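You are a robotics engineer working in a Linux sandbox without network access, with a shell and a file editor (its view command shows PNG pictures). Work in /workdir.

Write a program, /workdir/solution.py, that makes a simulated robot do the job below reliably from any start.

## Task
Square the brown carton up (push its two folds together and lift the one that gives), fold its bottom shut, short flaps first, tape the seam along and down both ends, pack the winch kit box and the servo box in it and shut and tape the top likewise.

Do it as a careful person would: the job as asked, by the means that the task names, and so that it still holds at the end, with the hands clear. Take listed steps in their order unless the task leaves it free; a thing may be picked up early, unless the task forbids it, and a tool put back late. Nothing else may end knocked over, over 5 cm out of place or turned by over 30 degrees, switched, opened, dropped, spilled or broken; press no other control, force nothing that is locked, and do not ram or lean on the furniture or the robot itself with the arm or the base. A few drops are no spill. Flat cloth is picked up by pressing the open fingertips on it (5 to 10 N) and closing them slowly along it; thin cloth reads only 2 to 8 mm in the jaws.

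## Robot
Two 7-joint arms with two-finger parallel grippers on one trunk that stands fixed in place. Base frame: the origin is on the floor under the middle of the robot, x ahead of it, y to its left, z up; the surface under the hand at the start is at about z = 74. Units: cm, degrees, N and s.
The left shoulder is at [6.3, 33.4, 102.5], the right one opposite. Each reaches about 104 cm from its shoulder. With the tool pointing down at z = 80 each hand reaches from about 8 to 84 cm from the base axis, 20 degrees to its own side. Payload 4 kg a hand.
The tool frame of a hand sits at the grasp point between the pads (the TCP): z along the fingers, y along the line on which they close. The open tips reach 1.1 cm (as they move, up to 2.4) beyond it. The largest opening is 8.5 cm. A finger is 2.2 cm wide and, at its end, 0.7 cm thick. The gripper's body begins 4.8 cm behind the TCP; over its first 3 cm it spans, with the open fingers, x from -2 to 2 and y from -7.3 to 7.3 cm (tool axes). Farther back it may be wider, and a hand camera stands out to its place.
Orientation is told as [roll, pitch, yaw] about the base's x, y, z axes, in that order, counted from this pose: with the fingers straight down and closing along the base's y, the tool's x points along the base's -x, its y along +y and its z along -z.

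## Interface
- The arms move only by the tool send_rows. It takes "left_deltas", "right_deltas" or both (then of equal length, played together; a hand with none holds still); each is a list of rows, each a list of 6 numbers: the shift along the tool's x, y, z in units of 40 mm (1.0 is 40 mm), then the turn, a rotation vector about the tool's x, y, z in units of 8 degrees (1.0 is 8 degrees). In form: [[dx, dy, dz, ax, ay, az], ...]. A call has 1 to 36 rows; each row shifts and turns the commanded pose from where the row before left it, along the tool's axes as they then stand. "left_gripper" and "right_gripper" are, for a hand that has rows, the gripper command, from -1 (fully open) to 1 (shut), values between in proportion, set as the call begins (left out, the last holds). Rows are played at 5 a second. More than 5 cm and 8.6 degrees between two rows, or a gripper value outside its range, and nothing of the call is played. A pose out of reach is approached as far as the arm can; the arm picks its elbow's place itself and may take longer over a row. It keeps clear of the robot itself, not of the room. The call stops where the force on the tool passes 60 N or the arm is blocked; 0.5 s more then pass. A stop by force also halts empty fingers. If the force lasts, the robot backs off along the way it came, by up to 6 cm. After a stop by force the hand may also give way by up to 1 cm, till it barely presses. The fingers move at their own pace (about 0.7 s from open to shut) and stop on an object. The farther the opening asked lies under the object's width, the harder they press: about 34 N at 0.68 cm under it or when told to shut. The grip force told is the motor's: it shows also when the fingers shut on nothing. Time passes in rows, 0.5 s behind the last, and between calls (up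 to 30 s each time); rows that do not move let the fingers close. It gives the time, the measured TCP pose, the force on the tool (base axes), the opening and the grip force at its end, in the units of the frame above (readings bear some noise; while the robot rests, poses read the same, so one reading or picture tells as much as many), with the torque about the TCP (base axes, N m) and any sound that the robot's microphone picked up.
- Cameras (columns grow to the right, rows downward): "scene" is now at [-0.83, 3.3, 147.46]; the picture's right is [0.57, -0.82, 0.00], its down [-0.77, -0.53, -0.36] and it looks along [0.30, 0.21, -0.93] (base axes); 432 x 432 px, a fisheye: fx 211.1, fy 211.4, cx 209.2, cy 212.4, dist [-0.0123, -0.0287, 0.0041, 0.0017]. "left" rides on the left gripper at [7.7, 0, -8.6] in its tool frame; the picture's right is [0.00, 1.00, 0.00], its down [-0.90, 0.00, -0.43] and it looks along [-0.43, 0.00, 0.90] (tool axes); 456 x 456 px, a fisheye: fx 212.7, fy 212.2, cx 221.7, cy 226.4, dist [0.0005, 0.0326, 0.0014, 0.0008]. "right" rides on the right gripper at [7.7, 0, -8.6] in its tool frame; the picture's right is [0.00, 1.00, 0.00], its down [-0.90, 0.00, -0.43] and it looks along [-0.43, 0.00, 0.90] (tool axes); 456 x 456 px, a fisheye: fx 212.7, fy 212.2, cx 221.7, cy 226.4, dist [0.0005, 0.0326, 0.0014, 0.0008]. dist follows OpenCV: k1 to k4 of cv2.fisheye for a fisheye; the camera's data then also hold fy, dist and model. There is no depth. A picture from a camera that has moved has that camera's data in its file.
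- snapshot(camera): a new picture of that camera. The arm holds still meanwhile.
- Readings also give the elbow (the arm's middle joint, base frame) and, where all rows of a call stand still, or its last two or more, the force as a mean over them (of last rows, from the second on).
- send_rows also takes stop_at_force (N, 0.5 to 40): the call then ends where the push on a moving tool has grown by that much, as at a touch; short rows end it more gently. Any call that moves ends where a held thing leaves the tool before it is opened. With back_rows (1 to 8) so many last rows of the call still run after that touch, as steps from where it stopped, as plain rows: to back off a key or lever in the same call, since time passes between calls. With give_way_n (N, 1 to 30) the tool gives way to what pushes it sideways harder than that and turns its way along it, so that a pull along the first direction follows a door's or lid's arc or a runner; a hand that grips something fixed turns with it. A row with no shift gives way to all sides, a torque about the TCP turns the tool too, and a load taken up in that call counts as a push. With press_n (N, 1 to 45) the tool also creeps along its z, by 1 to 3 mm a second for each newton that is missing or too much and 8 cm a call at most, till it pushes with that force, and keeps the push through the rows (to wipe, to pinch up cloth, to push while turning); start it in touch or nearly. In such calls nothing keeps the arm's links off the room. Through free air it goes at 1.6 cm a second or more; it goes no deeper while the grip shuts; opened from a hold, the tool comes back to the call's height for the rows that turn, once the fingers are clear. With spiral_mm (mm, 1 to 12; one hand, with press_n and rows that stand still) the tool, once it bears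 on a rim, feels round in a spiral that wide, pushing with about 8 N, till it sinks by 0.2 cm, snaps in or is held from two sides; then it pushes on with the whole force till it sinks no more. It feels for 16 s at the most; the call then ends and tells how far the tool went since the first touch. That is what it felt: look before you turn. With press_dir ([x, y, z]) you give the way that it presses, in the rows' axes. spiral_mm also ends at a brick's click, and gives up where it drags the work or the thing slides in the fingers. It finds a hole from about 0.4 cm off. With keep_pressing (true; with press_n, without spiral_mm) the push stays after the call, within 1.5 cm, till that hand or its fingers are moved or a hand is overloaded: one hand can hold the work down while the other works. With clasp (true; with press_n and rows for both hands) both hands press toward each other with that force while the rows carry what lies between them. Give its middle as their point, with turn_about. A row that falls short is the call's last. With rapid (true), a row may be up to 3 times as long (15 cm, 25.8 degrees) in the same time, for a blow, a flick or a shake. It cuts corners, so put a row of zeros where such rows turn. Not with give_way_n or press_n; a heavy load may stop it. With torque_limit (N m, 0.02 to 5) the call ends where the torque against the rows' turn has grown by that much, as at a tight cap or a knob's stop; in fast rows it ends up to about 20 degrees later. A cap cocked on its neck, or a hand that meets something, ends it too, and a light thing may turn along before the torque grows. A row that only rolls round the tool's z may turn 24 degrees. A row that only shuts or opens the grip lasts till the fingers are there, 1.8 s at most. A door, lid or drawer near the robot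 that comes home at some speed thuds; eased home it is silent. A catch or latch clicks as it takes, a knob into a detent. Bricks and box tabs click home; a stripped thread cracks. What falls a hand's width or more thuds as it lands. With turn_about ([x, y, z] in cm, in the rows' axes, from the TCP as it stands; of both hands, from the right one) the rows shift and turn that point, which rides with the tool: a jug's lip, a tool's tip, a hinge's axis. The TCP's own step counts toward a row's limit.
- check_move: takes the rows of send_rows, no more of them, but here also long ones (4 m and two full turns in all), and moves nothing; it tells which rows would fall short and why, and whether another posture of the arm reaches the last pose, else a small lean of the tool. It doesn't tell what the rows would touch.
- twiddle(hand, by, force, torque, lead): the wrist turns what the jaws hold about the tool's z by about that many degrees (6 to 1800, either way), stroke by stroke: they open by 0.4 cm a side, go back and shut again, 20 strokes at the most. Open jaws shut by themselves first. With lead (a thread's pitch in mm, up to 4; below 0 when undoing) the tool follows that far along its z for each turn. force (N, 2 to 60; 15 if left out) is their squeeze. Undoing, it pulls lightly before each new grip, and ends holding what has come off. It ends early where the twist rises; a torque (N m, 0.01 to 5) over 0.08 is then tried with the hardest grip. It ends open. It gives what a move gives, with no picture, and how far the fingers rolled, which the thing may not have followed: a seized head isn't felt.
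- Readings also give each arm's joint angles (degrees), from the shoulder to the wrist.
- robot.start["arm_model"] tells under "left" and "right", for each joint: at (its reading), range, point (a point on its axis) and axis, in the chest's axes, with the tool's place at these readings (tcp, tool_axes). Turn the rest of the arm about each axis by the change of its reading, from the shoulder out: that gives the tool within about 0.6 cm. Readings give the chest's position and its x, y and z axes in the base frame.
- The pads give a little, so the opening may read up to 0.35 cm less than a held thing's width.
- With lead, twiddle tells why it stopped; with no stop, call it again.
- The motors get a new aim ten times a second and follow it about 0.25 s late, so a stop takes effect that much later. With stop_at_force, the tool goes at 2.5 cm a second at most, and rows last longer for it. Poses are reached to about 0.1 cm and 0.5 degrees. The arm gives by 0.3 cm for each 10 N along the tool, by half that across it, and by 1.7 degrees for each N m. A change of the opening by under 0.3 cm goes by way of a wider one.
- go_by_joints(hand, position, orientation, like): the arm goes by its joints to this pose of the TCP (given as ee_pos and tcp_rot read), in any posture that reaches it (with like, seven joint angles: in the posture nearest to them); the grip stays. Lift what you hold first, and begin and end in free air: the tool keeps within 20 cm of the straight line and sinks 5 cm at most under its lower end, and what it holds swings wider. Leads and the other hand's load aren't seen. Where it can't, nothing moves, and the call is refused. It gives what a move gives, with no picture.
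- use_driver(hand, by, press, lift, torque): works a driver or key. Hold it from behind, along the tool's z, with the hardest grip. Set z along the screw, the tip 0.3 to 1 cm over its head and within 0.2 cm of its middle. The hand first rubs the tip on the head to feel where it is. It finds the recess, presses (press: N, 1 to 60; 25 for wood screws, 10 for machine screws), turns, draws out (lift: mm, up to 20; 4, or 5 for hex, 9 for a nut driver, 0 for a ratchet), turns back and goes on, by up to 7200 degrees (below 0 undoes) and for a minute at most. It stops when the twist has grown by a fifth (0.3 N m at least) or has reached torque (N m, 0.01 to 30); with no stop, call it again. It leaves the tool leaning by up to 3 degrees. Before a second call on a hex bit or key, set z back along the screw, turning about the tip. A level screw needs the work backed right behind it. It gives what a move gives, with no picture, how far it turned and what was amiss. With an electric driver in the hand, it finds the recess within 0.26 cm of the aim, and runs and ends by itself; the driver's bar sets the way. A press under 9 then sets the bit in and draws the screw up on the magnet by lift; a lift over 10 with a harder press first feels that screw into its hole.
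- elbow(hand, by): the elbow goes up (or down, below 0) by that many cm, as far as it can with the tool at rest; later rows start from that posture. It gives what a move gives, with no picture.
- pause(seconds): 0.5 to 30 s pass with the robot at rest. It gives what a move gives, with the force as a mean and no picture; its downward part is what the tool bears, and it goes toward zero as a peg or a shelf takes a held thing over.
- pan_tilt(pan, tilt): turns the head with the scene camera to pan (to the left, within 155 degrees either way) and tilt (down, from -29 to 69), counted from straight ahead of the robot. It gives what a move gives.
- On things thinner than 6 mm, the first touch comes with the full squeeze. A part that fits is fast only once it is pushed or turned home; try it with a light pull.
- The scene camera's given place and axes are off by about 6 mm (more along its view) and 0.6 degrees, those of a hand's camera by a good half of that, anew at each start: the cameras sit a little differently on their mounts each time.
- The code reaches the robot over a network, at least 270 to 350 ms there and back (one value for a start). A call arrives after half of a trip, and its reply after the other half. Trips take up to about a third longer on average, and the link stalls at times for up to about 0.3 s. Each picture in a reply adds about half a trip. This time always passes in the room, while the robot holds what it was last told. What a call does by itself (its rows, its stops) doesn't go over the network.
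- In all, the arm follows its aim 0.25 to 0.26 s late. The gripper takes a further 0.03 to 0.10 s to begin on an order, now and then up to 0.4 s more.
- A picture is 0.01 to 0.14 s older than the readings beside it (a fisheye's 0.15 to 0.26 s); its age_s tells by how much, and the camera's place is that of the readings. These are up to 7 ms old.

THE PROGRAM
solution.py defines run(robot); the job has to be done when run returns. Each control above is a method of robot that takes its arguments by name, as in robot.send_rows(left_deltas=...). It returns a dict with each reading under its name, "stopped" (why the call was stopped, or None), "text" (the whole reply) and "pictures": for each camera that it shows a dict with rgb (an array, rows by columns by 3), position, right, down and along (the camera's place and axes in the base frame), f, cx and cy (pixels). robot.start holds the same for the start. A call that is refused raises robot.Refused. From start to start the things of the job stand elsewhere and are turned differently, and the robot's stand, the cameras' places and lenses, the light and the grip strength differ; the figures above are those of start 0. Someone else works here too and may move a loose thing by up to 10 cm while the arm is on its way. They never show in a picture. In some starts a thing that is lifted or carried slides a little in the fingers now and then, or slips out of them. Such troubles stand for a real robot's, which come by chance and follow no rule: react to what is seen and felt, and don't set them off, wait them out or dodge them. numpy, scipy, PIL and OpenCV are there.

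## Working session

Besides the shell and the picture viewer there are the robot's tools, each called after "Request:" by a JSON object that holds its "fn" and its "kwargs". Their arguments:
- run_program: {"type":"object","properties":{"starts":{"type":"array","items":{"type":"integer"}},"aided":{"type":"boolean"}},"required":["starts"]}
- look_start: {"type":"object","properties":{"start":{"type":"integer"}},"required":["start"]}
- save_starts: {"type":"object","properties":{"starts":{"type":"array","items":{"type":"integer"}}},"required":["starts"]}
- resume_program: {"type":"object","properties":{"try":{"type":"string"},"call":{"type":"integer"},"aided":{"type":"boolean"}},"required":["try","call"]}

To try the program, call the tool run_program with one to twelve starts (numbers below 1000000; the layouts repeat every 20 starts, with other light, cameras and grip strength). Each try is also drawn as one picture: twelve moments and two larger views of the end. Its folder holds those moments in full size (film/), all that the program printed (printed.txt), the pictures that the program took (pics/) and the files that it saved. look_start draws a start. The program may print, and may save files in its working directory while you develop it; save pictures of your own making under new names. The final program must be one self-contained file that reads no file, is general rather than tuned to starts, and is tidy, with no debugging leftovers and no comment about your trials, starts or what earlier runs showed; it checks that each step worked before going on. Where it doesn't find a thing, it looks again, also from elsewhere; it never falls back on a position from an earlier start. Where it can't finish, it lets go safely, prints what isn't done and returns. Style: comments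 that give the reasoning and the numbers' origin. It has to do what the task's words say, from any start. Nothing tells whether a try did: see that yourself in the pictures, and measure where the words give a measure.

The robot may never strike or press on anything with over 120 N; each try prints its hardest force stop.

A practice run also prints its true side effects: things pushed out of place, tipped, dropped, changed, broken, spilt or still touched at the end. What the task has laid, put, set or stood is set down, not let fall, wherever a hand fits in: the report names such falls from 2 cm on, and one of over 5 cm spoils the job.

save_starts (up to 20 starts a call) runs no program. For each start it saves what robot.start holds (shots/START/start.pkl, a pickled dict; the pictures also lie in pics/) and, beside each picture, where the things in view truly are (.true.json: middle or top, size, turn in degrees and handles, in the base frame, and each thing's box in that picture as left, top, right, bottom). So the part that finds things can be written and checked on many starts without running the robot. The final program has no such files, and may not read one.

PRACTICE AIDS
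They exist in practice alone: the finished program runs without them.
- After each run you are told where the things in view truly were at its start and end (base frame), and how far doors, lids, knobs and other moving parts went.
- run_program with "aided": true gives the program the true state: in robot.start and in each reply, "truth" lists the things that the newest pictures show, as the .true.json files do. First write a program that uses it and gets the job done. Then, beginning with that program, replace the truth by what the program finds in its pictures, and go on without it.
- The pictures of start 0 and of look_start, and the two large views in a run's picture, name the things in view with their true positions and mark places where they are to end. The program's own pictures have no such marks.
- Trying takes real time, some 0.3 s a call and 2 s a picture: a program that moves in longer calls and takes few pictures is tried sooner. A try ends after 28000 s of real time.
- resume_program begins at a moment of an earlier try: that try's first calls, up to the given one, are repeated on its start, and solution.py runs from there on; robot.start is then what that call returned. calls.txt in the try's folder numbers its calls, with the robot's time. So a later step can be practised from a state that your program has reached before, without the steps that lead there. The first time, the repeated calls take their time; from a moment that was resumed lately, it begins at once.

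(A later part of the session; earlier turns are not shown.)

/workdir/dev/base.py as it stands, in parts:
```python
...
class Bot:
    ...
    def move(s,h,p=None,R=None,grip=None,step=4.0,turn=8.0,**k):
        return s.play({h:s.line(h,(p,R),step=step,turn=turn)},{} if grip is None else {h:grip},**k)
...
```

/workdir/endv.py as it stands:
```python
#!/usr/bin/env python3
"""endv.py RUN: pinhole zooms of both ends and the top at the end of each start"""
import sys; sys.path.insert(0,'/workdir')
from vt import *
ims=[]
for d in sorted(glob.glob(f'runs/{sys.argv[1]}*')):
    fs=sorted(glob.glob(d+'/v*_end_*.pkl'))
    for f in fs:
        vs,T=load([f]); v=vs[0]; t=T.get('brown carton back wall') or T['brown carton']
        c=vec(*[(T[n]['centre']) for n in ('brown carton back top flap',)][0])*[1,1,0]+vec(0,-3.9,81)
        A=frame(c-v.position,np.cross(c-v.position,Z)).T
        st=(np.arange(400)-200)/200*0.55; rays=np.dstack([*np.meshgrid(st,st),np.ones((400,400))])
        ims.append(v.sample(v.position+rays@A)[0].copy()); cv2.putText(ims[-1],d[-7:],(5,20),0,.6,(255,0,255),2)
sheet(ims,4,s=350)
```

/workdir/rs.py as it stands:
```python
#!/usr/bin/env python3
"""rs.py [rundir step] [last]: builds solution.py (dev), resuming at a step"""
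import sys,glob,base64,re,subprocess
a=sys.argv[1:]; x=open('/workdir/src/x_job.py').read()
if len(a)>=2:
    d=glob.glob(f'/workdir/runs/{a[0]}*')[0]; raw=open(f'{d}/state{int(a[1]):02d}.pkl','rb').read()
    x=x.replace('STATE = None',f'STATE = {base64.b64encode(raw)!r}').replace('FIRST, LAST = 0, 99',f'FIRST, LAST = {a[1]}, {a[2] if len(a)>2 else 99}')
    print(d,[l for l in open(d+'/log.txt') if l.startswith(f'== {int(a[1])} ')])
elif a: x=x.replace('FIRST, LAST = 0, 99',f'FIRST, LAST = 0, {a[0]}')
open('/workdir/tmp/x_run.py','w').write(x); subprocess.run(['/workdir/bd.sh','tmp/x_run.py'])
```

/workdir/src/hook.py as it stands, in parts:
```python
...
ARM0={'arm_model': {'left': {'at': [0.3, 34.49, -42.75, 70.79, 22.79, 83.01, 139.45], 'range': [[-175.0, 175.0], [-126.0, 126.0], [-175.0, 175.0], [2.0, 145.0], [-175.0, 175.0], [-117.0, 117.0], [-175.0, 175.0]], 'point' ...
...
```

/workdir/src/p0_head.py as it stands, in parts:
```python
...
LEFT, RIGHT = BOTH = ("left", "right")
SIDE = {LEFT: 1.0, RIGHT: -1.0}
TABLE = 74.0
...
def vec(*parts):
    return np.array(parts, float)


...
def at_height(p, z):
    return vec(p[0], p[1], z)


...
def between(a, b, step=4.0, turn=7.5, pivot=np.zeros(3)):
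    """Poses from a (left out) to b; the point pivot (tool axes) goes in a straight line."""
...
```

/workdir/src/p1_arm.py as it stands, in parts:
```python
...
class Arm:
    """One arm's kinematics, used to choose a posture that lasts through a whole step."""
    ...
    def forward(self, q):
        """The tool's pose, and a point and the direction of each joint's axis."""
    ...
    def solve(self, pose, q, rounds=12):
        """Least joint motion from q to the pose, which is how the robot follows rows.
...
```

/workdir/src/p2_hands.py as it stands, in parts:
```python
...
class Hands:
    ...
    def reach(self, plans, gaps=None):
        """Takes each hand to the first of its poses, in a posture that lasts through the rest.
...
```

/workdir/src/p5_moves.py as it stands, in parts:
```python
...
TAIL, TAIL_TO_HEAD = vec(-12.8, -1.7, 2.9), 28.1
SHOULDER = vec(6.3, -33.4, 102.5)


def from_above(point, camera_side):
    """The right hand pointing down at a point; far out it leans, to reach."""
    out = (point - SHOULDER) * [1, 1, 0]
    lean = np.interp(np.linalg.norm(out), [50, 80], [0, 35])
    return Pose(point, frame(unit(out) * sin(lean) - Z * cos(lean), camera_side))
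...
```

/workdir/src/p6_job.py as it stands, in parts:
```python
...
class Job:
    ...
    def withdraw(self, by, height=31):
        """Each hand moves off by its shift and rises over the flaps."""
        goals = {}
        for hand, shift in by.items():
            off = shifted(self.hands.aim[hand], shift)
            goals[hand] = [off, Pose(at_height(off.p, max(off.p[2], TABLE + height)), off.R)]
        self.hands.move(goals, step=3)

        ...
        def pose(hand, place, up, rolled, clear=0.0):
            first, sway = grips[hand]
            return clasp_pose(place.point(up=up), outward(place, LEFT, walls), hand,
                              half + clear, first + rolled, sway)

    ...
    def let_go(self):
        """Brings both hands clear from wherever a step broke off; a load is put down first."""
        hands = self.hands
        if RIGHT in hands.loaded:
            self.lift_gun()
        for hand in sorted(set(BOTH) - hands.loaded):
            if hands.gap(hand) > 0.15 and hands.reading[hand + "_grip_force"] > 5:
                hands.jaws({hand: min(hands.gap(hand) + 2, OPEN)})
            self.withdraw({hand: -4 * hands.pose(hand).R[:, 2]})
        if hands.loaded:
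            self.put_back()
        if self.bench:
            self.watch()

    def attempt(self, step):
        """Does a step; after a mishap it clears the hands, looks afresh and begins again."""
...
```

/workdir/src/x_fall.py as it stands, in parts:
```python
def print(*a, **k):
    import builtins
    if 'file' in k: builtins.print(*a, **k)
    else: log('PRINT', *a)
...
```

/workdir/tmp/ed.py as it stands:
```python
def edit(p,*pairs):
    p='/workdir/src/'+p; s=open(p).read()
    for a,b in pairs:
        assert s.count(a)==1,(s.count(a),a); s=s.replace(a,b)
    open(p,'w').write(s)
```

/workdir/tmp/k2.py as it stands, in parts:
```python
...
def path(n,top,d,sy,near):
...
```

```bash
cd /workdir; grep -A24 "DO carry" runs/081_start123/log.txt | grep -v look | cut -c1-330
```

```text
  DO carry_gun_home # 259 [62.8, -48.4, 80.0] 176.0 90 handle err [-0.3 -0.1 -0. ] yaw 176 up -0.04
  #260 588s go_b0  R[58.8,-48.1,95.8] F[0.7,-0.4,-0.4] g5.99 q[-41,46,-53,70,36,80,-13] 
  #261 589s send1  R[58.8,-48.1,95.9] F[-0.6,-0.2,0.7] g8.47 q[-41,46,-53,70,36,80,-13] 
  #262 590s send3  R[58.8,-48.2,87.9] F[-0.3,0.2,0.7] g8.47 q[-41,52,-51,77,40,71,-16] 
  #263 594s send13 stop_at_force=5 R[58.7,-48.0,81.8] F[-0.6,0.7,-0.4] g8.47 q[-40,55,-47,81,43,62,-19] 
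  #264 596s send1  R[58.8,-48.1,81.9] F[0.1,1.9,2.6] g5.92 q[-40,55,-47,81,43,62,-19] 
  #265 604s send36  R[56.9,-52.0,91.7] F[-0.2,0.3,-3.5] g5.82 q[-31,42,-16,72,7,72,-144] 
  #266 606s send7  R[56.9,-52.1,89.5] F[1.0,0.7,-3.6] g5.82 q[-39,71,-22,30,-10,114,-136] 
  #267 608s send6 stop_at_force=5 R[56.8,-52.1,86.4] F[1.5,0.3,-3.7] g5.82 q[-39,73,-21,32,-10,111,-135] 
  #268 612s send14 stop_at_force=8 R[57.0,-52.2,82.2] F[0.5,0.4,-3.3] g5.82 q[-40,76,-23,32,-7,107,-134] 
  #269 615s send14 stop_at_force=3 R[56.9,-52.1,81.3] F[0.2,-0.2,-3.4] g5.82 q[-40,77,-23,32,-7,107,-133] !! stopped in row 9 (right hand): the force on the tool changed by as much as was asked; the commanded pose now lies on the row's line, as far along as the tool got
  #270 616s send1  R[56.9,-52.1,81.4] F[0.6,-1.0,-1.4] g8.52 q[-40,77,-23,32,-7,107,-133] 
  #271 618s send6  R[57.8,-55.7,84.9] F[0.1,-0.3,0.3] g8.52 q[-39,80,-24,16,-6,118,-135] !! right hand out of reach, approached as far as the arm can: row 2 (row 2: joint 6 at its end (1 is at the shoulder); short by 1.0 cm and 2.0 degrees)
PRINT Trouble: the right hand fell 11 cm short.
  #272 619s send3  L[49.9,16.8,110.0] F[0.7,0.1,-0.1] g0.03 q[-2,20,-22,74,-4,83,-108] 
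  #273 620s send8  R[57.9,-56.4,85.6] F[-0.3,-0.3,-0.7] g8.52 q[-40,80,-24,16,-6,118,-135] !! right hand out of reach, approached as far as the arm can: row 1 (row 1: joint 6 at its end (1 is at the shoulder); short by 1.0 cm and 1.0 degrees)
PRINT Trouble: the right hand fell 19 cm short.
  #274 622s send3  L[49.9,17.6,113.8] F[-0.6,-0.3,-0.1] g0.03 q[-2,20,-22,68,-4,90,-108] 
  #275 623s send8  R[57.9,-57.0,86.3] F[0.6,-1.0,0.7] g8.52 q[-40,79,-24,16,-7,118,-135] !! right hand out of reach, approached as far as the arm can: row 1 (row 1: joint 6 at its end (1 is at the shoulder); short by 1.1 cm and 1.0 degrees)
PRINT Trouble: the right hand fell 19 cm short.
  #276 624s send3  L[49.8,18.5,117.8] F[-0.4,0.4,-0.4] g0.03 q[-2,20,-21,60,-4,97,-108] 
  #277 625s send8  R[57.8,-57.5,87.1] F[0.2,-1.1,0.9] g8.52 q[-41,79,-29,16,-2,118,-136] !! right hand out of reach, approached as far as the arm can: row 1 (row 1: joint 6 at its end (1 is at the shoulder); short by 1.1 cm and 1.0 degrees)
PRINT Trouble: the right hand fell 18 cm short.
  #278 627s send3  L[49.7,19.2,121.5] F[-0.4,0.8,0.0] g0.03 q[-2,21,-20,51,-4,105,-108] 
  #279 628s send7  R[57.9,-58.1,87.9] F[-0.9,-0.6,0.1] g8.52 q[-42,78,-29,16,-2,117,-136] !! right hand out of reach, approached as far as the arm can: row 1 (row 1: joint 6 at its end (1 is at the shoulder); short by 1.1 cm and 1.0 degrees)
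```

```bash
cd /workdir && python3 - <<'E'
import sys; sys.path.insert(0,'tmp')
from ed import edit
edit('p5_moves.py',('''SHOULDER = vec(6.3, -33.4, 102.5)


def from_above(point, camera_side):
    """The right hand pointing down at a point; far out it leans, to reach."""
    out = (point - SHOULDER) * [1, 1, 0]
''','''SHOULDER = {hand: vec(6.3, 33.4 * side, 102.5) for hand, side in SIDE.items()}


def from_above(point, camera_side, hand=RIGHT):
    """The hand pointing down at a point; far out it leans, to reach."""
    out = (point - SHOULDER[hand]) * [1, 1, 0]
'''))
edit('p6_job.py',('''            self.withdraw({hand: -4 * hands.pose(hand).R[:, 2]})
''','''            try:
                self.withdraw({hand: -4 * hands.pose(hand).R[:, 2]})
            except Trouble:
                # At the end of its reach, a hand can only rise with its wrist drawn in.
                p, R = hands.pose(hand)
                hands.move({hand: from_above(at_height(p, TABLE + 31), R[:, 0], hand)}, step=2)
'''))
E
cat > tmp/k.py <<'E'
import sys; sys.path.insert(0,'/workdir')
from vt import *
for hand,q in ((RIGHT,[-40,80,-24,16,-6,117,-135]),):
    a=Arm(ARM0,hand); q=vec(*q); P=a.forward(q)[0]; print(P.p)
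    for s in between(P,from_above(at_height(P.p,105),P.R[:,0],hand),2):
        r=a.solve(s,q); q=r[0]; print(s.p,q.round())
E
python3 tmp/k.py; grep -n SHOULDER src/p*.py; ./rs.py
```

```text
[ 58.06 -56.69  85.03]
[ 58.06 -56.69  87.03] [ -41.   72.  -23.   28.   -5.  109. -135.]
[ 58.06 -56.69  89.03] [ -41.   66.  -23.   35.   -4.  103. -135.]
[ 58.06 -56.69  91.02] [ -41.   61.  -22.   41.   -2.   99. -136.]
[ 58.06 -56.69  93.02] [ -41.   56.  -22.   46.   -1.   95. -136.]
[ 58.06 -56.69  95.02] [ -41.   51.  -21.   50.    0.   91. -137.]
[ 58.06 -56.69  97.01] [ -40.   47.  -21.   54.    2.   88. -138.]
[ 58.06 -56.69  99.01] [ -39.   43.  -20.   57.    4.   85. -140.]
[ 58.06 -56.69 101.01] [ -37.   39.  -19.   59.    6.   82. -141.]
[ 58.06 -56.69 103.  ] [ -36.   36.  -19.   62.    8.   80. -143.]
[ 58.06 -56.69 105.  ] [ -34.   32.  -18.   64.   10.   77. -145.]
src/p5_moves.py:128:SHOULDER = {hand: vec(6.3, 33.4 * side, 102.5) for hand, side in SIDE.items()}
src/p5_moves.py:133:    out = (point - SHOULDER[hand]) * [1, 1, 0]
checked
```

Request:
{"fn": "run_program", "kwargs": {"starts": [1002,208,209,210,211,212,213,214], "aided": true}}

```text
start 1002: the program ran to its end; ended at 867 s after 368 calls; force stops 0; side effects: none; picture: runs/082_start1002/film.png
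truly, at the start (base frame, cm): winch kit box middle [59.0, 20.4, 76.2], turned 9.0 degrees; brown carton inside top [45.3, -8.1, 81.8], turned -98.0 degrees; servo box middle [64.3, 9.2, 75.8], turned -25.0 degrees; brown carton back wall middle [47.7, -23.6, 75.1], turned to 178.0 degrees (shut 90.0, open 0.0); brown carton back top flap middle [56.6, -24.8, 75.1], turned to 0.0 degrees (shut 90.0, open 0.0); brown carton back bottom flap middle [38.9, -22.4, 75.1], turned to 0.0 degrees (shut 90.0, open 0.0); brown carton front top flap middle [58.5, -9.9, 74.2], turned to 0.0 degrees (shut 90.0, open 0.0); brown carton left wall middle [50.2, -5.3, 74.8], turned to 2.0 degrees (shut 90.0, open 0.0); brown carton front bottom flap middle [40.9, -7.6, 74.2], turned to 0.0 degrees (shut 90.0, open 0.0); brown carton left bottom flap middle [41.8, -4.1, 74.8], turned to 0.0 degrees (shut 90.0, open 0.0); brown carton left top flap middle [58.6, -6.4, 74.8], turned to 0.0 degrees (shut 90.0, open 0.0); red tape gun middle [53.1, -48.4, 76.9], turned 10.0 degrees; carton leaflet middle [88.2, -25.4, 87.3], turned -91.0 degrees
truly, at the end (base frame, cm): brown carton middle [45.9, -21.9, 79.2], turned -175.0 degrees; brown carton front top flap middle [45.6, -18.1, 84.3], turned to 90.3 degrees (shut 90.0, open 0.0); brown carton back top flap middle [44.4, -10.5, 84.3], turned to 90.4 degrees (shut 90.0, open 0.0); brown carton back wall middle [44.1, -6.7, 79.2], turned to 92.0 degrees (shut 90.0, open 0.0); red tape gun middle [53.0, -48.3, 76.9], turned 10.0 degrees; brown carton right top flap middle [37.7, -14.8, 83.7], turned to 93.5 degrees (shut 90.0, open 0.0); brown carton right wall middle [33.9, -15.3, 79.2], turned to 88.0 degrees (shut 90.0, open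 0.0)
truly, parts that move: brown carton back wall turns from 90 (shut) to 0 (open) degrees: 178 at the start, 45 to 178 on the way, 92 at the end; brown carton back top flap turns from 90 (shut) to 0 (open) degrees: 0 at the start, -7.1 to 90.4 on the way, 90.4 at the end; brown carton back bottom flap turns from 90 (shut) to 0 (open) degrees: 0 at the start, 0 to 90.5 on the way, 90.1 at the end; brown carton front top flap turns from 90 (shut) to 0 (open) degrees: 0 at the start, -7 to 90.5 on the way, 90.3 at the end; brown carton left wall turns from 90 (shut) to 0 (open) degrees: 2 at the start, 2 to 135 on the way, 88 at the end; brown carton front bottom flap turns from 90 (shut) to 0 (open) degrees: 0 at the start, -0.1 to 90.4 on the way, 90 at the end; brown carton left bottom flap turns from 90 (shut) to 0 (open) degrees: 0 at the start, 0 to 165.2 on the way, 89.7 at the end; brown carton left top flap turns from 90 (shut) to 0 (open) degrees: 0 at the start, 0 to 171.8 on the way, 94.3 at the end

start 208: the program ran to its end; ended at 871 s after 373 calls; force stops 0; side effects: none; picture: runs/082_start208/film.png
truly, at the start (base frame, cm): brown carton middle [49.6, 1.4, 74.2], turned -94.0 degrees; winch kit box middle [33.9, 28.1, 76.2], turned -65.0 degrees; brown carton inside top [45.1, 1.7, 81.8], turned -94.0 degrees; servo box middle [55.6, 27.2, 75.8], turned -74.0 degrees; brown carton back bottom flap middle [39.6, -12.9, 75.1], turned to 0.0 degrees (shut 90.0, open 0.0); brown carton front bottom flap middle [40.7, 2.0, 74.2], turned to 0.0 degrees (shut 90.0, open 0.0); brown carton left bottom flap middle [41.4, 5.5, 74.8], turned to 0.0 degrees (shut 90.0, open 0.0); brown carton back wall middle [48.5, -13.6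, 75.1], turned to 178.0 degrees (shut 90.0, open 0.0); brown carton left wall middle [49.9, 4.9, 74.8], turned to 2.0 degrees (shut 90.0, open 0.0); teal club t-shirt middle [75.1, 33.1, 77.8]; brown carton back top flap middle [57.3, -14.2, 75.1], turned to 0.0 degrees (shut 90.0, open 0.0); brown carton left top flap middle [58.3, 4.2, 74.8], turned to 0.0 degrees (shut 90.0, open 0.0); brown carton front top flap middle [58.5, 0.7, 74.2], turned to 0.0 degrees (shut 90.0, open 0.0)
truly, at the end (base frame, cm): brown carton middle [42.8, -21.5, 79.2], turned -174.0 degrees; brown carton back top flap middle [41.3, -10.0, 84.3], turned to 90.4 degrees (shut 90.0, open 0.0); brown carton front top flap middle [42.4, -17.7, 84.3], turned to 90.3 degrees (shut 90.0, open 0.0); red tape gun middle [45.4, -45.9, 76.9], turned 18.0 degrees; brown carton back wall middle [40.9, -6.2, 79.2], turned to 91.3 degrees (shut 90.0, open 0.0); brown carton right top flap middle [34.5, -14.5, 83.8], turned to 91.4 degrees (shut 90.0, open 0.0); brown carton right wall middle [30.7, -15.0, 79.2], turned to 88.7 degrees (shut 90.0, open 0.0)
truly, parts that move: brown carton back bottom flap turns from 90 (shut) to 0 (open) degrees: 0 at the start, -0.6 to 90.5 on the way, 90.1 at the end; brown carton front bottom flap turns from 90 (shut) to 0 (open) degrees: 0 at the start, -1.4 to 90.4 on the way, 90 at the end; brown carton left bottom flap turns from 90 (shut) to 0 (open) degrees: 0 at the start, 0 to 165.5 on the way, 89.7 at the end; brown carton back wall turns from 90 (shut) to 0 (open) degrees: 178 at the start, 45 to 178 on the way, 91.3 at the end; brown carton left wall turns from 90 (shut) to 0 (open) degrees: 2 at the start, 2 to 135 on the way, 88.7 at the end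; brown carton back top flap turns from 90 (shut) to 0 (open) degrees: 0 at the start, -8.1 to 90.4 on the way, 90.4 at the end; brown carton left top flap turns from 90 (shut) to 0 (open) degrees: 0 at the start, 0 to 167.8 on the way, 91 at the end; brown carton front top flap turns from 90 (shut) to 0 (open) degrees: 0 at the start, -7.9 to 90.4 on the way, 90.3 at the end

start 209: the program ran to its end; ended at 1014 s after 440 calls; force stops 0; side effects: none; picture: runs/082_start209/film.png
truly, at the start (base frame, cm): brown carton middle [49.3, -5.7, 74.2], turned -89.0 degrees; winch kit box middle [34.0, 11.0, 76.2], turned -11.0 degrees; brown carton inside top [44.9, -5.7, 81.8], turned -89.0 degrees; servo box middle [42.3, 20.8, 75.8], turned 145.0 degrees; brown carton back bottom flap middle [40.6, -20.8, 75.1], turned to 0.0 degrees (shut 90.0, open 0.0); brown carton back wall middle [49.5, -20.7, 75.1], turned to 178.0 degrees (shut 90.0, open 0.0); brown carton front bottom flap middle [40.4, -5.8, 74.2], turned to 0.0 degrees (shut 90.0, open 0.0); brown carton left bottom flap middle [40.8, -2.3, 74.8], turned to 0.0 degrees (shut 90.0, open 0.0); brown carton left wall middle [49.3, -2.2, 74.8], turned to 2.0 degrees (shut 90.0, open 0.0); brown carton back top flap middle [58.4, -20.5, 75.1], turned to 0.0 degrees (shut 90.0, open 0.0); brown carton front top flap middle [58.2, -5.6, 74.2], turned to 0.0 degrees (shut 90.0, open 0.0); brown carton left top flap middle [57.8, -2.1, 74.8], turned to 0.0 degrees (shut 90.0, open 0.0); teal club t-shirt middle [75.1, 28.1, 77.8]; carton leaflet middle [78.7, -16.4, 87.3], turned -85.0 degrees; red tape gun middle [44.6, -47.5, 76.9], turned 24.0 degrees
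truly, at the end (base frame, cm): brown carton middle [42.7, -21.4, 79.2], turned -175.0 degrees; brown carton back top flap middle [41.5, -9.9, 84.3], turned to 90.5 degrees (shut 90.0, open 0.0); brown carton front top flap middle [42.4, -17.6, 84.3], turned to 90.4 degrees (shut 90.0, open 0.0); red tape gun middle [45.2, -47.1, 76.9], turned 25.0 degrees; brown carton back wall middle [41.2, -6.1, 79.2], turned to 91.0 degrees (shut 90.0, open 0.0); brown carton right top flap middle [34.6, -14.3, 83.7], turned to 93.3 degrees (shut 90.0, open 0.0); brown carton right wall middle [30.8, -14.6, 79.2], turned to 89.0 degrees (shut 90.0, open 0.0)
truly, parts that move: brown carton back bottom flap turns from 90 (shut) to 0 (open) degrees: 0 at the start, 0 to 90.4 on the way, 90.2 at the end; brown carton back wall turns from 90 (shut) to 0 (open) degrees: 178 at the start, 45 to 178 on the way, 91 at the end; brown carton front bottom flap turns from 90 (shut) to 0 (open) degrees: 0 at the start, -0.1 to 90.5 on the way, 90.1 at the end; brown carton left bottom flap turns from 90 (shut) to 0 (open) degrees: 0 at the start, 0 to 172 on the way, 90.2 at the end; brown carton left wall turns from 90 (shut) to 0 (open) degrees: 2 at the start, 2 to 135 on the way, 89 at the end; brown carton back top flap turns from 90 (shut) to 0 (open) degrees: 0 at the start, -7.2 to 90.5 on the way, 90.5 at the end; brown carton front top flap turns from 90 (shut) to 0 (open) degrees: 0 at the start, -7.2 to 90.5 on the way, 90.4 at the end; brown carton left top flap turns from 90 (shut) to 0 (open) degrees: 0 at the start, 0 to 167.9 on the way, 92 at the end

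start 210: the program ran to its end; ended at 839 s after 363 calls; force stops 0; side effects: none; picture: runs/082_start210/film.png
truly, at the start (base frame, cm): brown carton middle [35.5, -1.2, 74.2], turned -66.0 degrees; winch kit box middle [38.4, 20.2, 76.2], turned -20.0 degrees; brown carton inside top [31.4, -3.0, 81.8], turned -66.0 degrees; servo box middle [42.9, 33.4, 75.8], turned -145.0 degrees; carton leaflet middle [68.3, -6.7, 87.3], turned -76.0 degrees; teal club t-shirt middle [70.1, 33.1, 77.8]; brown carton back top flap middle [49.6, -11.4, 75.1], turned to 0.0 degrees (shut 90.0, open 0.0); brown carton back wall middle [41.5, -14.9, 75.1], turned to 178.0 degrees (shut 90.0, open 0.0); brown carton front top flap middle [43.6, 2.4, 74.2], turned to 0.0 degrees (shut 90.0, open 0.0); brown carton left top flap middle [41.9, 5.4, 74.8], turned to 0.0 degrees (shut 90.0, open 0.0); brown carton back bottom flap middle [33.3, -18.5, 75.1], turned to 0.0 degrees (shut 90.0, open 0.0); brown carton left wall middle [34.1, 2.0, 74.8], turned to 2.0 degrees (shut 90.0, open 0.0); brown carton front bottom flap middle [27.3, -4.7, 74.2], turned to 0.0 degrees (shut 90.0, open 0.0); brown carton left bottom flap middle [26.3, -1.4, 74.8], turned to 0.0 degrees (shut 90.0, open 0.0); red tape gun middle [43.5, -43.2, 76.9], turned -4.0 degrees
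truly, at the end (base frame, cm): brown carton middle [39.1, -21.7, 79.2], turned -174.0 degrees; brown carton front top flap middle [38.8, -17.9, 84.3], turned to 90.4 degrees (shut 90.0, open 0.0); brown carton back top flap middle [37.6, -10.3, 84.3], turned to 90.4 degrees (shut 90.0, open 0.0); red tape gun middle [43.5, -43.3, 76.9], turned -3.0 degrees; brown carton back wall middle [37.3, -6.5, 79.2], turned to 91.6 degrees (shut 90.0, open 0.0); brown carton right top flap middle [30.9, -14.7, 83.7], turned to 93.6 degrees (shut 90.0, open 0.0); brown carton right wall middle [27.1, -15.2, 79.2], turned to 88.4 degrees (shut 90.0, open 0.0); carton leaflet middle [68.3, -6.7, 87.3], turned -76.0 degrees
truly, parts that move: brown carton back top flap turns from 90 (shut) to 0 (open) degrees: 0 at the start, -7.2 to 90.5 on the way, 90.4 at the end; brown carton back wall turns from 90 (shut) to 0 (open) degrees: 178 at the start, 45 to 178 on the way, 91.6 at the end; brown carton front top flap turns from 90 (shut) to 0 (open) degrees: 0 at the start, -7.3 to 90.4 on the way, 90.4 at the end; brown carton left top flap turns from 90 (shut) to 0 (open) degrees: 0 at the start, 0 to 169.8 on the way, 93 at the end; brown carton back bottom flap turns from 90 (shut) to 0 (open) degrees: 0 at the start, 0 to 90.5 on the way, 90.2 at the end; brown carton left wall turns from 90 (shut) to 0 (open) degrees: 2 at the start, 2 to 135 on the way, 88.4 at the end; brown carton front bottom flap turns from 90 (shut) to 0 (open) degrees: 0 at the start, 0 to 90.6 on the way, 90.2 at the end; brown carton left bottom flap turns from 90 (shut) to 0 (open) degrees: 0 at the start, 0 to 172 on the way, 92 at the end

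start 211: the program ran to its end; ended at 971 s after 438 calls; force stops 0; side effects: none; picture: runs/082_start211/film.png
truly, at the start (base frame, cm): brown carton middle [49.5, -6.0, 74.2], turned -90.0 degrees; winch kit box middle [44.1, 12.8, 76.2], turned 60.0 degrees; brown carton inside top [45.0, -6.0, 81.8], turned -90.0 degrees; servo box middle [62.6, 25.0, 75.8], turned 70.0 degrees; brown carton back wall middle [49.5, -21.0, 75.1], turned to 178.0 degrees (shut 90.0, open 0.0); brown carton back top flap middle [58.4, -21.0, 75.1], turned to 0.0 degrees (shut 90.0, open 0.0); brown carton back bottom flap middle [40.6, -21.0, 75.1], turned to 0.0 degrees (shut 90.0, open 0.0); brown carton front top flap middle [58.4, -6.0, 74.2], turned to 0.0 degrees (shut 90.0, open 0.0); brown carton left wall middle [49.5, -2.5, 74.8], turned to 2.0 degrees (shut 90.0, open 0.0); brown carton left top flap middle [58.0, -2.5, 74.8], turned to 0.0 degrees (shut 90.0, open 0.0); brown carton front bottom flap middle [40.6, -6.0, 74.2], turned to 0.0 degrees (shut 90.0, open 0.0); brown carton left bottom flap middle [41.0, -2.5, 74.8], turned to 0.0 degrees (shut 90.0, open 0.0); carton leaflet middle [77.5, -13.5, 87.3], turned -90.0 degrees; red tape gun middle [50.5, -46.4, 76.9], turned 0.0 degrees; teal club t-shirt middle [80.1, 28.2, 77.8]
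truly, at the end (base frame, cm): brown carton middle [46.4, -21.5, 79.2], turned -175.0 degrees; brown carton back top flap middle [45.2, -10.0, 84.3], turned to 90.4 degrees (shut 90.0, open 0.0); brown carton front top flap middle [46.1, -17.7, 84.3], turned to 90.3 degrees (shut 90.0, open 0.0); brown carton back wall middle [44.8, -6.2, 79.2], turned to 91.3 degrees (shut 90.0, open 0.0); red tape gun middle [50.4, -46.5, 76.9], turned 1.0 degrees; brown carton right top flap middle [38.3, -14.4, 83.7], turned to 93.0 degrees (shut 90.0, open 0.0); brown carton right wall middle [34.5, -14.8, 79.2], turned to 88.7 degrees (shut 90.0, open 0.0)
truly, parts that move: brown carton back wall turns from 90 (shut) to 0 (open) degrees: 178 at the start, 45 to 178 on the way, 91.3 at the end; brown carton back top flap turns from 90 (shut) to 0 (open) degrees: 0 at the start, -7.7 to 90.5 on the way, 90.4 at the end; brown carton back bottom flap turns from 90 (shut) to 0 (open) degrees: 0 at the start, 0 to 90.4 on the way, 90.1 at the end; brown carton front top flap turns from 90 (shut) to 0 (open) degrees: 0 at the start, -7.6 to 90.4 on the way, 90.3 at the end; brown carton left wall turns from 90 (shut) to 0 (open) degrees: 2 at the start, 2 to 135 on the way, 88.7 at the end; brown carton left top flap turns from 90 (shut) to 0 (open) degrees: 0 at the start, 0 to 169.3 on the way, 92.8 at the end; brown carton front bottom flap turns from 90 (shut) to 0 (open) degrees: 0 at the start, 0 to 90.5 on the way, 90 at the end; brown carton left bottom flap turns from 90 (shut) to 0 (open) degrees: 0 at the start, 0 to 171.7 on the way, 90.1 at the end

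start 212: the program ran to its end; ended at 853 s after 383 calls; force stops 0; side effects: none; picture: runs/082_start212/film.png
truly, at the start (base frame, cm): brown carton middle [45.1, -6.7, 74.2], turned -95.0 degrees; winch kit box middle [37.9, 28.0, 76.2], turned 30.0 degrees; brown carton inside top [40.6, -6.3, 81.8], turned -95.0 degrees; servo box middle [63.9, 11.1, 75.8], turned 85.0 degrees; brown carton back wall middle [43.8, -21.6, 75.1], turned to 178.0 degrees (shut 90.0, open 0.0); brown carton back bottom flap middle [35.0, -20.9, 75.1], turned to 0.0 degrees (shut 90.0, open 0.0); brown carton back top flap middle [52.7, -22.4, 75.1], turned to 0.0 degrees (shut 90.0, open 0.0); brown carton front bottom flap middle [36.2, -6.0, 74.2], turned to 0.0 degrees (shut 90.0, open 0.0); brown carton left wall middle [45.4, -3.2, 74.8], turned to 2.0 degrees (shut 90.0, open 0.0); brown carton left bottom flap middle [36.9, -2.5, 74.8], turned to 0.0 degrees (shut 90.0, open 0.0); brown carton front top flap middle [53.9, -7.4, 74.2], turned to 0.0 degrees (shut 90.0, open 0.0); brown carton left top flap middle [53.8, -3.9, 74.8], turned to 0.0 degrees (shut 90.0, open 0.0); teal club t-shirt middle [80.1, 28.2, 77.8]; red tape gun middle [48.0, -48.9, 76.9], turned 14.0 degrees
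truly, at the end (base frame, cm): brown carton middle [46.5, -22.0, 79.2], turned -175.0 degrees; brown carton front top flap middle [46.1, -18.2, 84.3], turned to 90.2 degrees (shut 90.0, open 0.0); brown carton back top flap middle [45.0, -10.5, 84.3], turned to 90.4 degrees (shut 90.0, open 0.0); red tape gun middle [48.1, -49.0, 76.9], turned 14.0 degrees; brown carton back wall middle [44.6, -6.7, 79.2], turned to 91.6 degrees (shut 90.0, open 0.0); brown carton right top flap middle [38.2, -15.0, 83.8], turned to 91.6 degrees (shut 90.0, open 0.0); brown carton right wall middle [34.4, -15.4, 79.2], turned to 88.4 degrees (shut 90.0, open 0.0)
truly, parts that move: brown carton back wall turns from 90 (shut) to 0 (open) degrees: 178 at the start, 45.1 to 178 on the way, 91.6 at the end; brown carton back bottom flap turns from 90 (shut) to 0 (open) degrees: 0 at the start, -0.4 to 90.3 on the way, 90.1 at the end; brown carton back top flap turns from 90 (shut) to 0 (open) degrees: 0 at the start, -7.4 to 90.4 on the way, 90.4 at the end; brown carton front bottom flap turns from 90 (shut) to 0 (open) degrees: 0 at the start, -0.2 to 90.3 on the way, 90 at the end; brown carton left wall turns from 90 (shut) to 0 (open) degrees: 2 at the start, 2 to 134.9 on the way, 88.4 at the end; brown carton left bottom flap turns from 90 (shut) to 0 (open) degrees: 0 at the start, 0 to 166.1 on the way, 89.7 at the end; brown carton front top flap turns from 90 (shut) to 0 (open) degrees: 0 at the start, -7.4 to 90.4 on the way, 90.2 at the end; brown carton left top flap turns from 90 (shut) to 0 (open) degrees: 0 at the start, 0 to 168.4 on the way, 91.6 at the end

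start 213: the program ran to its end; ended at 847 s after 399 calls; force stops 0; side effects: none; picture: runs/082_start213/film.png
truly, at the start (base frame, cm): winch kit box middle [52.3, 29.1, 76.2], turned 8.0 degrees; brown carton inside top [50.6, -3.8, 81.8], turned -119.0 degrees; servo box middle [53.9, 15.2, 75.8], turned 19.0 degrees; brown carton back wall middle [47.2, -19.1, 75.1], turned to 178.0 degrees (shut 90.0, open 0.0); brown carton back top flap middle [55.0, -23.4, 75.1], turned to 0.0 degrees (shut 90.0, open 0.0); brown carton back bottom flap middle [39.4, -14.7, 75.1], turned to 0.0 degrees (shut 90.0, open 0.0); brown carton front top flap middle [62.3, -10.3, 74.2], turned to 0.0 degrees (shut 90.0, open 0.0); brown carton left wall middle [56.2, -2.9, 74.8], turned to 2.0 degrees (shut 90.0, open 0.0); brown carton left top flap middle [63.6, -7.0, 74.8], turned to 0.0 degrees (shut 90.0, open 0.0); brown carton front bottom flap middle [46.7, -1.6, 74.2], turned to 0.0 degrees (shut 90.0, open 0.0); brown carton left bottom flap middle [48.8, 1.2, 74.8], turned to 0.0 degrees (shut 90.0, open 0.0); red tape gun middle [55.8, -45.3, 76.9], turned -5.0 degrees; carton leaflet middle [83.4, -12.9, 87.3], turned -86.0 degrees; teal club t-shirt middle [80.1, 28.2, 77.8]
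truly, at the end (base frame, cm): brown carton middle [46.6, -21.6, 79.2], turned -175.0 degrees; brown carton back top flap middle [45.0, -10.1, 84.3], turned to 90.4 degrees (shut 90.0, open 0.0); brown carton front top flap middle [46.3, -17.8, 84.3], turned to 90.3 degrees (shut 90.0, open 0.0); brown carton back wall middle [44.7, -6.3, 79.2], turned to 92.4 degrees (shut 90.0, open 0.0); brown carton right top flap middle [38.3, -14.4, 83.7], turned to 92.7 degrees (shut 90.0, open 0.0); red tape gun middle [55.8, -45.3, 76.9], turned -5.0 degrees; brown carton right wall middle [34.5, -14.9, 79.2], turned to 87.6 degrees (shut 90.0, open 0.0)
truly, parts that move: brown carton back wall turns from 90 (shut) to 0 (open) degrees: 178 at the start, 45 to 178 on the way, 92.4 at the end; brown carton back top flap turns from 90 (shut) to 0 (open) degrees: 0 at the start, -7.5 to 90.4 on the way, 90.4 at the end; brown carton back bottom flap turns from 90 (shut) to 0 (open) degrees: 0 at the start, 0 to 90.3 on the way, 90.1 at the end; brown carton front top flap turns from 90 (shut) to 0 (open) degrees: 0 at the start, -7.4 to 90.4 on the way, 90.3 at the end; brown carton left wall turns from 90 (shut) to 0 (open) degrees: 2 at the start, 2 to 135 on the way, 87.6 at the end; brown carton left top flap turns from 90 (shut) to 0 (open) degrees: 0 at the start, 0 to 168 on the way, 91.2 at the end; brown carton front bottom flap turns from 90 (shut) to 0 (open) degrees: 0 at the start, -0.1 to 90.4 on the way, 90 at the end; brown carton left bottom flap turns from 90 (shut) to 0 (open) degrees: 0 at the start, 0 to 172 on the way, 91.4 at the end

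start 214: the program ran to its end; ended at 929 s after 392 calls; force stops 0; side effects: none; picture: runs/082_start214/film.png
truly, at the start (base frame, cm): brown carton middle [43.9, -7.1, 74.2], turned -89.0 degrees; winch kit box middle [36.8, 18.1, 76.2], turned 114.0 degrees; brown carton inside top [39.4, -7.2, 81.8], turned -89.0 degrees; servo box middle [49.4, 14.5, 75.8], turned -34.0 degrees; brown carton back wall middle [44.1, -22.1, 75.1], turned to 178.0 degrees (shut 90.0, open 0.0); brown carton back top flap middle [53.0, -22.0, 75.1], turned to 0.0 degrees (shut 90.0, open 0.0); brown carton back bottom flap middle [35.3, -22.3, 75.1], turned to 0.0 degrees (shut 90.0, open 0.0); carton leaflet middle [70.9, -12.9, 87.3], turned -84.0 degrees; red tape gun middle [46.9, -45.5, 76.9], turned 10.0 degrees; teal club t-shirt middle [75.1, 28.2, 77.8]; brown carton front top flap middle [52.8, -7.0, 74.2], turned to 0.0 degrees (shut 90.0, open 0.0); brown carton left top flap middle [52.3, -3.5, 74.8], turned to 0.0 degrees (shut 90.0, open 0.0); brown carton left wall middle [43.9, -3.6, 74.8], turned to 2.0 degrees (shut 90.0, open 0.0); brown carton front bottom flap middle [35.0, -7.3, 74.2], turned to 0.0 degrees (shut 90.0, open 0.0); brown carton left bottom flap middle [35.4, -3.8, 74.8], turned to 0.0 degrees (shut 90.0, open 0.0)
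truly, at the end (base frame, cm): brown carton middle [43.1, -21.5, 79.2], turned -175.0 degrees; brown carton back top flap middle [41.8, -10.0, 84.3], turned to 90.4 degrees (shut 90.0, open 0.0); brown carton front top flap middle [42.8, -17.7, 84.3], turned to 90.3 degrees (shut 90.0, open 0.0); red tape gun middle [47.0, -45.5, 76.9], turned 10.0 degrees; brown carton back wall middle [41.5, -6.2, 79.2], turned to 91.2 degrees (shut 90.0, open 0.0); brown carton right top flap middle [34.9, -14.4, 83.7], turned to 92.7 degrees (shut 90.0, open 0.0); brown carton right wall middle [31.2, -14.8, 79.2], turned to 88.8 degrees (shut 90.0, open 0.0); carton leaflet middle [70.9, -12.9, 87.3], turned -84.0 degrees
truly, parts that move: brown carton back wall turns from 90 (shut) to 0 (open) degrees: 178 at the start, 45 to 178 on the way, 91.2 at the end; brown carton back top flap turns from 90 (shut) to 0 (open) degrees: 0 at the start, -7.2 to 90.5 on the way, 90.4 at the end; brown carton back bottom flap turns from 90 (shut) to 0 (open) degrees: 0 at the start, 0 to 90.5 on the way, 90.3 at the end; brown carton front top flap turns from 90 (shut) to 0 (open) degrees: 0 at the start, -7.1 to 90.4 on the way, 90.3 at the end; brown carton left top flap turns from 90 (shut) to 0 (open) degrees: 0 at the start, 0 to 167.3 on the way, 92 at the end; brown carton left wall turns from 90 (shut) to 0 (open) degrees: 2 at the start, 2 to 135 on the way, 88.8 at the end; brown carton front bottom flap turns from 90 (shut) to 0 (open) degrees: 0 at the start, -0.1 to 90.5 on the way, 90.2 at the end; brown carton left bottom flap turns from 90 (shut) to 0 (open) degrees: 0 at the start, 0 to 171.5 on the way, 90.9 at the end
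```

```bash
cd /workdir; cat dg.sh; ./dg.sh 082
```

```text
#!/bin/bash
# digest of a run: step times, troubles, end state
for d in /workdir/runs/$1*; do echo "## ${d##*/}"; awk '/^== [0-9]/{s=$2; printf "%s:%s ", $2, $NF; next} /^PRINT|^FAILED|REFUSED|Error|^== END|heard: .*(thud|crack)/{printf "\n  [%s] %s\n", s, substr($0,1,230)}' $d/log.txt | sed 's/t=//g' | grep -v '^$'; grep -i "force" $d/printed.txt | head -3; done
## 082_start1002
0:0 1:28 2:119 3:163 4:195 5:222 6:242 7:407 8:444 9:462 10:512 11:562 12:588 13:623 14:650 15:671 
  [15] == END 840 backB=90 backT=90 backW=92 frontB=90 frontT=90 leftB=90 leftT=94 leftW=88 rightB=92 rightT=94 rightW=88 | bro [45.9, -21.9, 79.2] y-175 t90 | red [53.0, -48.3, 76.9] y10 t0 | win [45.0, -14.3, 76.5] y93 t0 | ser [44.7
## 082_start208
0:0 1:26 2:121 3:164 4:197 5:223 6:242 7:401 8:448 9:465 10:518 11:570 12:596 13:628 14:654 15:674 
  [15] == END 845 backB=90 backT=90 backW=91 frontB=90 frontT=90 leftB=90 leftT=91 leftW=89 rightB=92 rightT=91 rightW=89 | bro [42.8, -21.5, 79.2] y-174 t90 | red [45.4, -45.9, 76.9] y18 t0 | win [41.6, -13.4, 76.6] y-84 t0 | ser [41.
## 082_start209
0:0 1:26 2:150 3:193 4:224 5:249 6:268 
  [6] PRINT Trouble: the load slipped out of the hand.
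7:563 8:603 9:621 10:675 11:722 12:749 13:783 14:809 15:829 
  [15] == END 988 backB=90 backT=90 backW=91 frontB=90 frontT=90 leftB=90 leftT=92 leftW=89 rightB=90 rightT=93 rightW=89 | bro [42.7, -21.4, 79.2] y-175 t90 | red [45.2, -47.1, 76.9] y25 t0 | win [42.0, -13.5, 76.6] y-85 t0 | ser [41.
## 082_start210
0:0 1:16 2:112 3:152 4:177 5:203 6:223 7:380 8:428 9:446 10:499 11:544 12:572 13:598 14:625 15:645 
  [15] == END 809 backB=90 backT=90 backW=92 frontB=90 frontT=90 leftB=92 leftT=93 leftW=88 rightB=90 rightT=94 rightW=88 | bro [39.1, -21.7, 79.2] y-174 t90 | red [43.5, -43.3, 76.9] y-3 t0 | win [38.2, -13.3, 76.6] y-85 t0 | ser [38.
## 082_start211
0:0 1:28 2:148 3:191 4:224 5:251 6:272 7:433 8:482 9:501 
  [9]   #226 522s send13  L[44.9,13.1,100.1] F[0.1,-0.4,0.6] g0.0 q[-2,25,-43,90,18,71,-105] !! heard: thud | stopped in row 13 (left hand): the held thing left the tool; the commanded pose is now the measured one
  [9] PRINT Trouble: the load slipped out of the hand.
  [9]   #248 552s send12  L[45.0,12.9,99.9] F[-0.2,0.2,-0.1] g0.0 q[1,25,-38,90,16,71,-108] !! heard: thud | stopped in row 12 (left hand): the held thing left the tool; the commanded pose is now the measured one
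  [9] PRINT Trouble: the load slipped out of the hand.
10:623 11:675 12:702 13:734 14:762 15:782 
  [15] == END 944 backB=90 backT=90 backW=91 frontB=90 frontT=90 leftB=90 leftT=93 leftW=89 rightB=90 rightT=93 rightW=89 | bro [46.4, -21.5, 79.2] y-175 t90 | red [50.4, -46.5, 76.9] y1 t0 | win [45.1, -13.9, 76.6] y95 t0 | ser [45.2,
## 082_start212
0:0 1:28 2:99 3:142 4:173 5:198 6:217 7:376 8:414 9:432 
  [9] PRINT Trouble: the load slipped out of the hand.
10:510 11:563 12:590 13:616 14:641 15:662 
  [15] == END 827 backB=90 backT=90 backW=92 frontB=90 frontT=90 leftB=90 leftT=92 leftW=88 rightB=93 rightT=92 rightW=88 | bro [46.5, -22.0, 79.2] y-175 t90 | red [48.1, -49.0, 76.9] y14 t0 | win [45.2, -14.4, 76.6] y98 t0 | ser [45.7
## 082_start213
0:0 1:28 2:167 3:199 4:222 5:246 6:264 7:418 8:454 9:470 10:516 11:557 12:583 13:615 14:641 15:661 
  [15] == END 821 backB=90 backT=90 backW=92 frontB=90 frontT=90 leftB=92 leftT=91 leftW=88 rightB=90 rightT=93 rightW=88 | bro [46.6, -21.6, 79.2] y-175 t90 | red [55.8, -45.3, 76.9] y-5 t0 | win [45.4, -14.2, 76.5] y96 t0 | ser [45.6
## 082_start214
0:0 1:28 2:155 3:198 4:232 5:259 6:279 7:442 8:491 9:509 10:570 11:620 12:647 13:683 14:712 15:734 
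  [15] == END 902 backB=90 backT=90 backW=91 frontB=90 frontT=90 leftB=91 leftT=92 leftW=89 rightB=90 rightT=93 rightW=89 | bro [43.1, -21.5, 79.2] y-175 t90 | red [47.0, -45.5, 76.9] y10 t0 | win [42.4, -13.6, 76.6] y95 t0 | ser [42.5
```

```bash
cd /workdir && cp -r src old/src_082; grep -B7 -A3 "PRINT Trouble" runs/082_start209/log.txt | cut -c1-250; grep -B5 "PRINT Trouble" runs/082_start212/log.txt | cut -c1-250; ./endv.py 082
```

```text
  #126 276s send3  R[40.9,-50.9,84.4] F[0.8,0.1,-0.8] g5.53 q[-32,36,-18,103,24,57,24] 
  #127 look backB=46 backW=93 frontB=45 leftB=94 leftW=87 rightB=91 | bro [45.1, -20.9, 86.6] y6 t90 
  SEE#128 tape gun [0] 44.62,-47.42,23.6 f0.82 t0.0  TRUE backB=46 backW=93 frontB=45 leftB=94 leftW=87 rightB=91 | red [44.6, -47.5, 76.9] y24 t0 | win [51.0, 30.0, 76.2] y-11 t0 | ser [42.3, 20.8, 75.8] y145 t0 
  #129 278s send2  R[40.9,-50.9,82.6] F[-0.1,-0.3,0.0] g5.53 q[-22,45,-14,94,28,71,18] 
  #130 281s send11 stop_at_force=5 R[40.7,-51.0,77.5] F[-0.1,0.5,0.3] g5.53 q[-21,50,-12,95,29,65,16] 
  #131 282s send1  R[40.7,-51.0,77.4] F[2.0,-1.8,0.7] g2.21 q[-21,50,-12,95,29,65,16] 
  #133 291s send36  R[46.6,-38.6,85.5] F[0.8,0.2,1.3] g0.0 q[-61,77,-34,81,-28,86,22] !! stopped in row 36 (right hand): the held thing left the tool; the commanded pose is now the measured one
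PRINT Trouble: the load slipped out of the hand.
  #134 293s send3  L[44.0,12.7,111.1] F[0.5,-0.7,-0.3] g0.03 q[-8,11,-10,96,-40,76,-81] 
  #135 295s send9  R[46.4,-42.6,105.0] F[-0.1,-0.5,-0.8] g0.0 q[-65,58,-39,78,-36,101,7] 
  #136 297s pan_  
  #193 443s send5  L[36.7,27.2,82.0] F[-0.6,0.2,-0.2] g7.91 q[-14,28,-32,128,28,30,-71] 
  #194 445s send8 stop_at_force=5 L[36.6,27.8,78.2] F[0.8,-0.4,-0.4] g7.91 q[-8,33,-24,131,35,23,-76] 
  #195 look backB=90 backT=-7 backW=92 frontB=90 frontT=-7 leftB=90 leftW=88 rightW=88 | bro [45.2, -22.0, 79.2] y-180 t90 
  #197 448s send1  L[36.5,27.8,78.2] F[-1.6,0.2,1.0] g5.54 q[-8,33,-24,131,35,23,-76] 
  #198 451s send16  L[39.3,23.0,90.0] F[-0.6,-1.2,1.4] g0.0 q[-14,22,-40,116,18,48,-67] !! stopped in row 10 (left hand): the held thing left the tool; the commanded pose is now the measured one
PRINT Trouble: the load slipped out of the hand.
```

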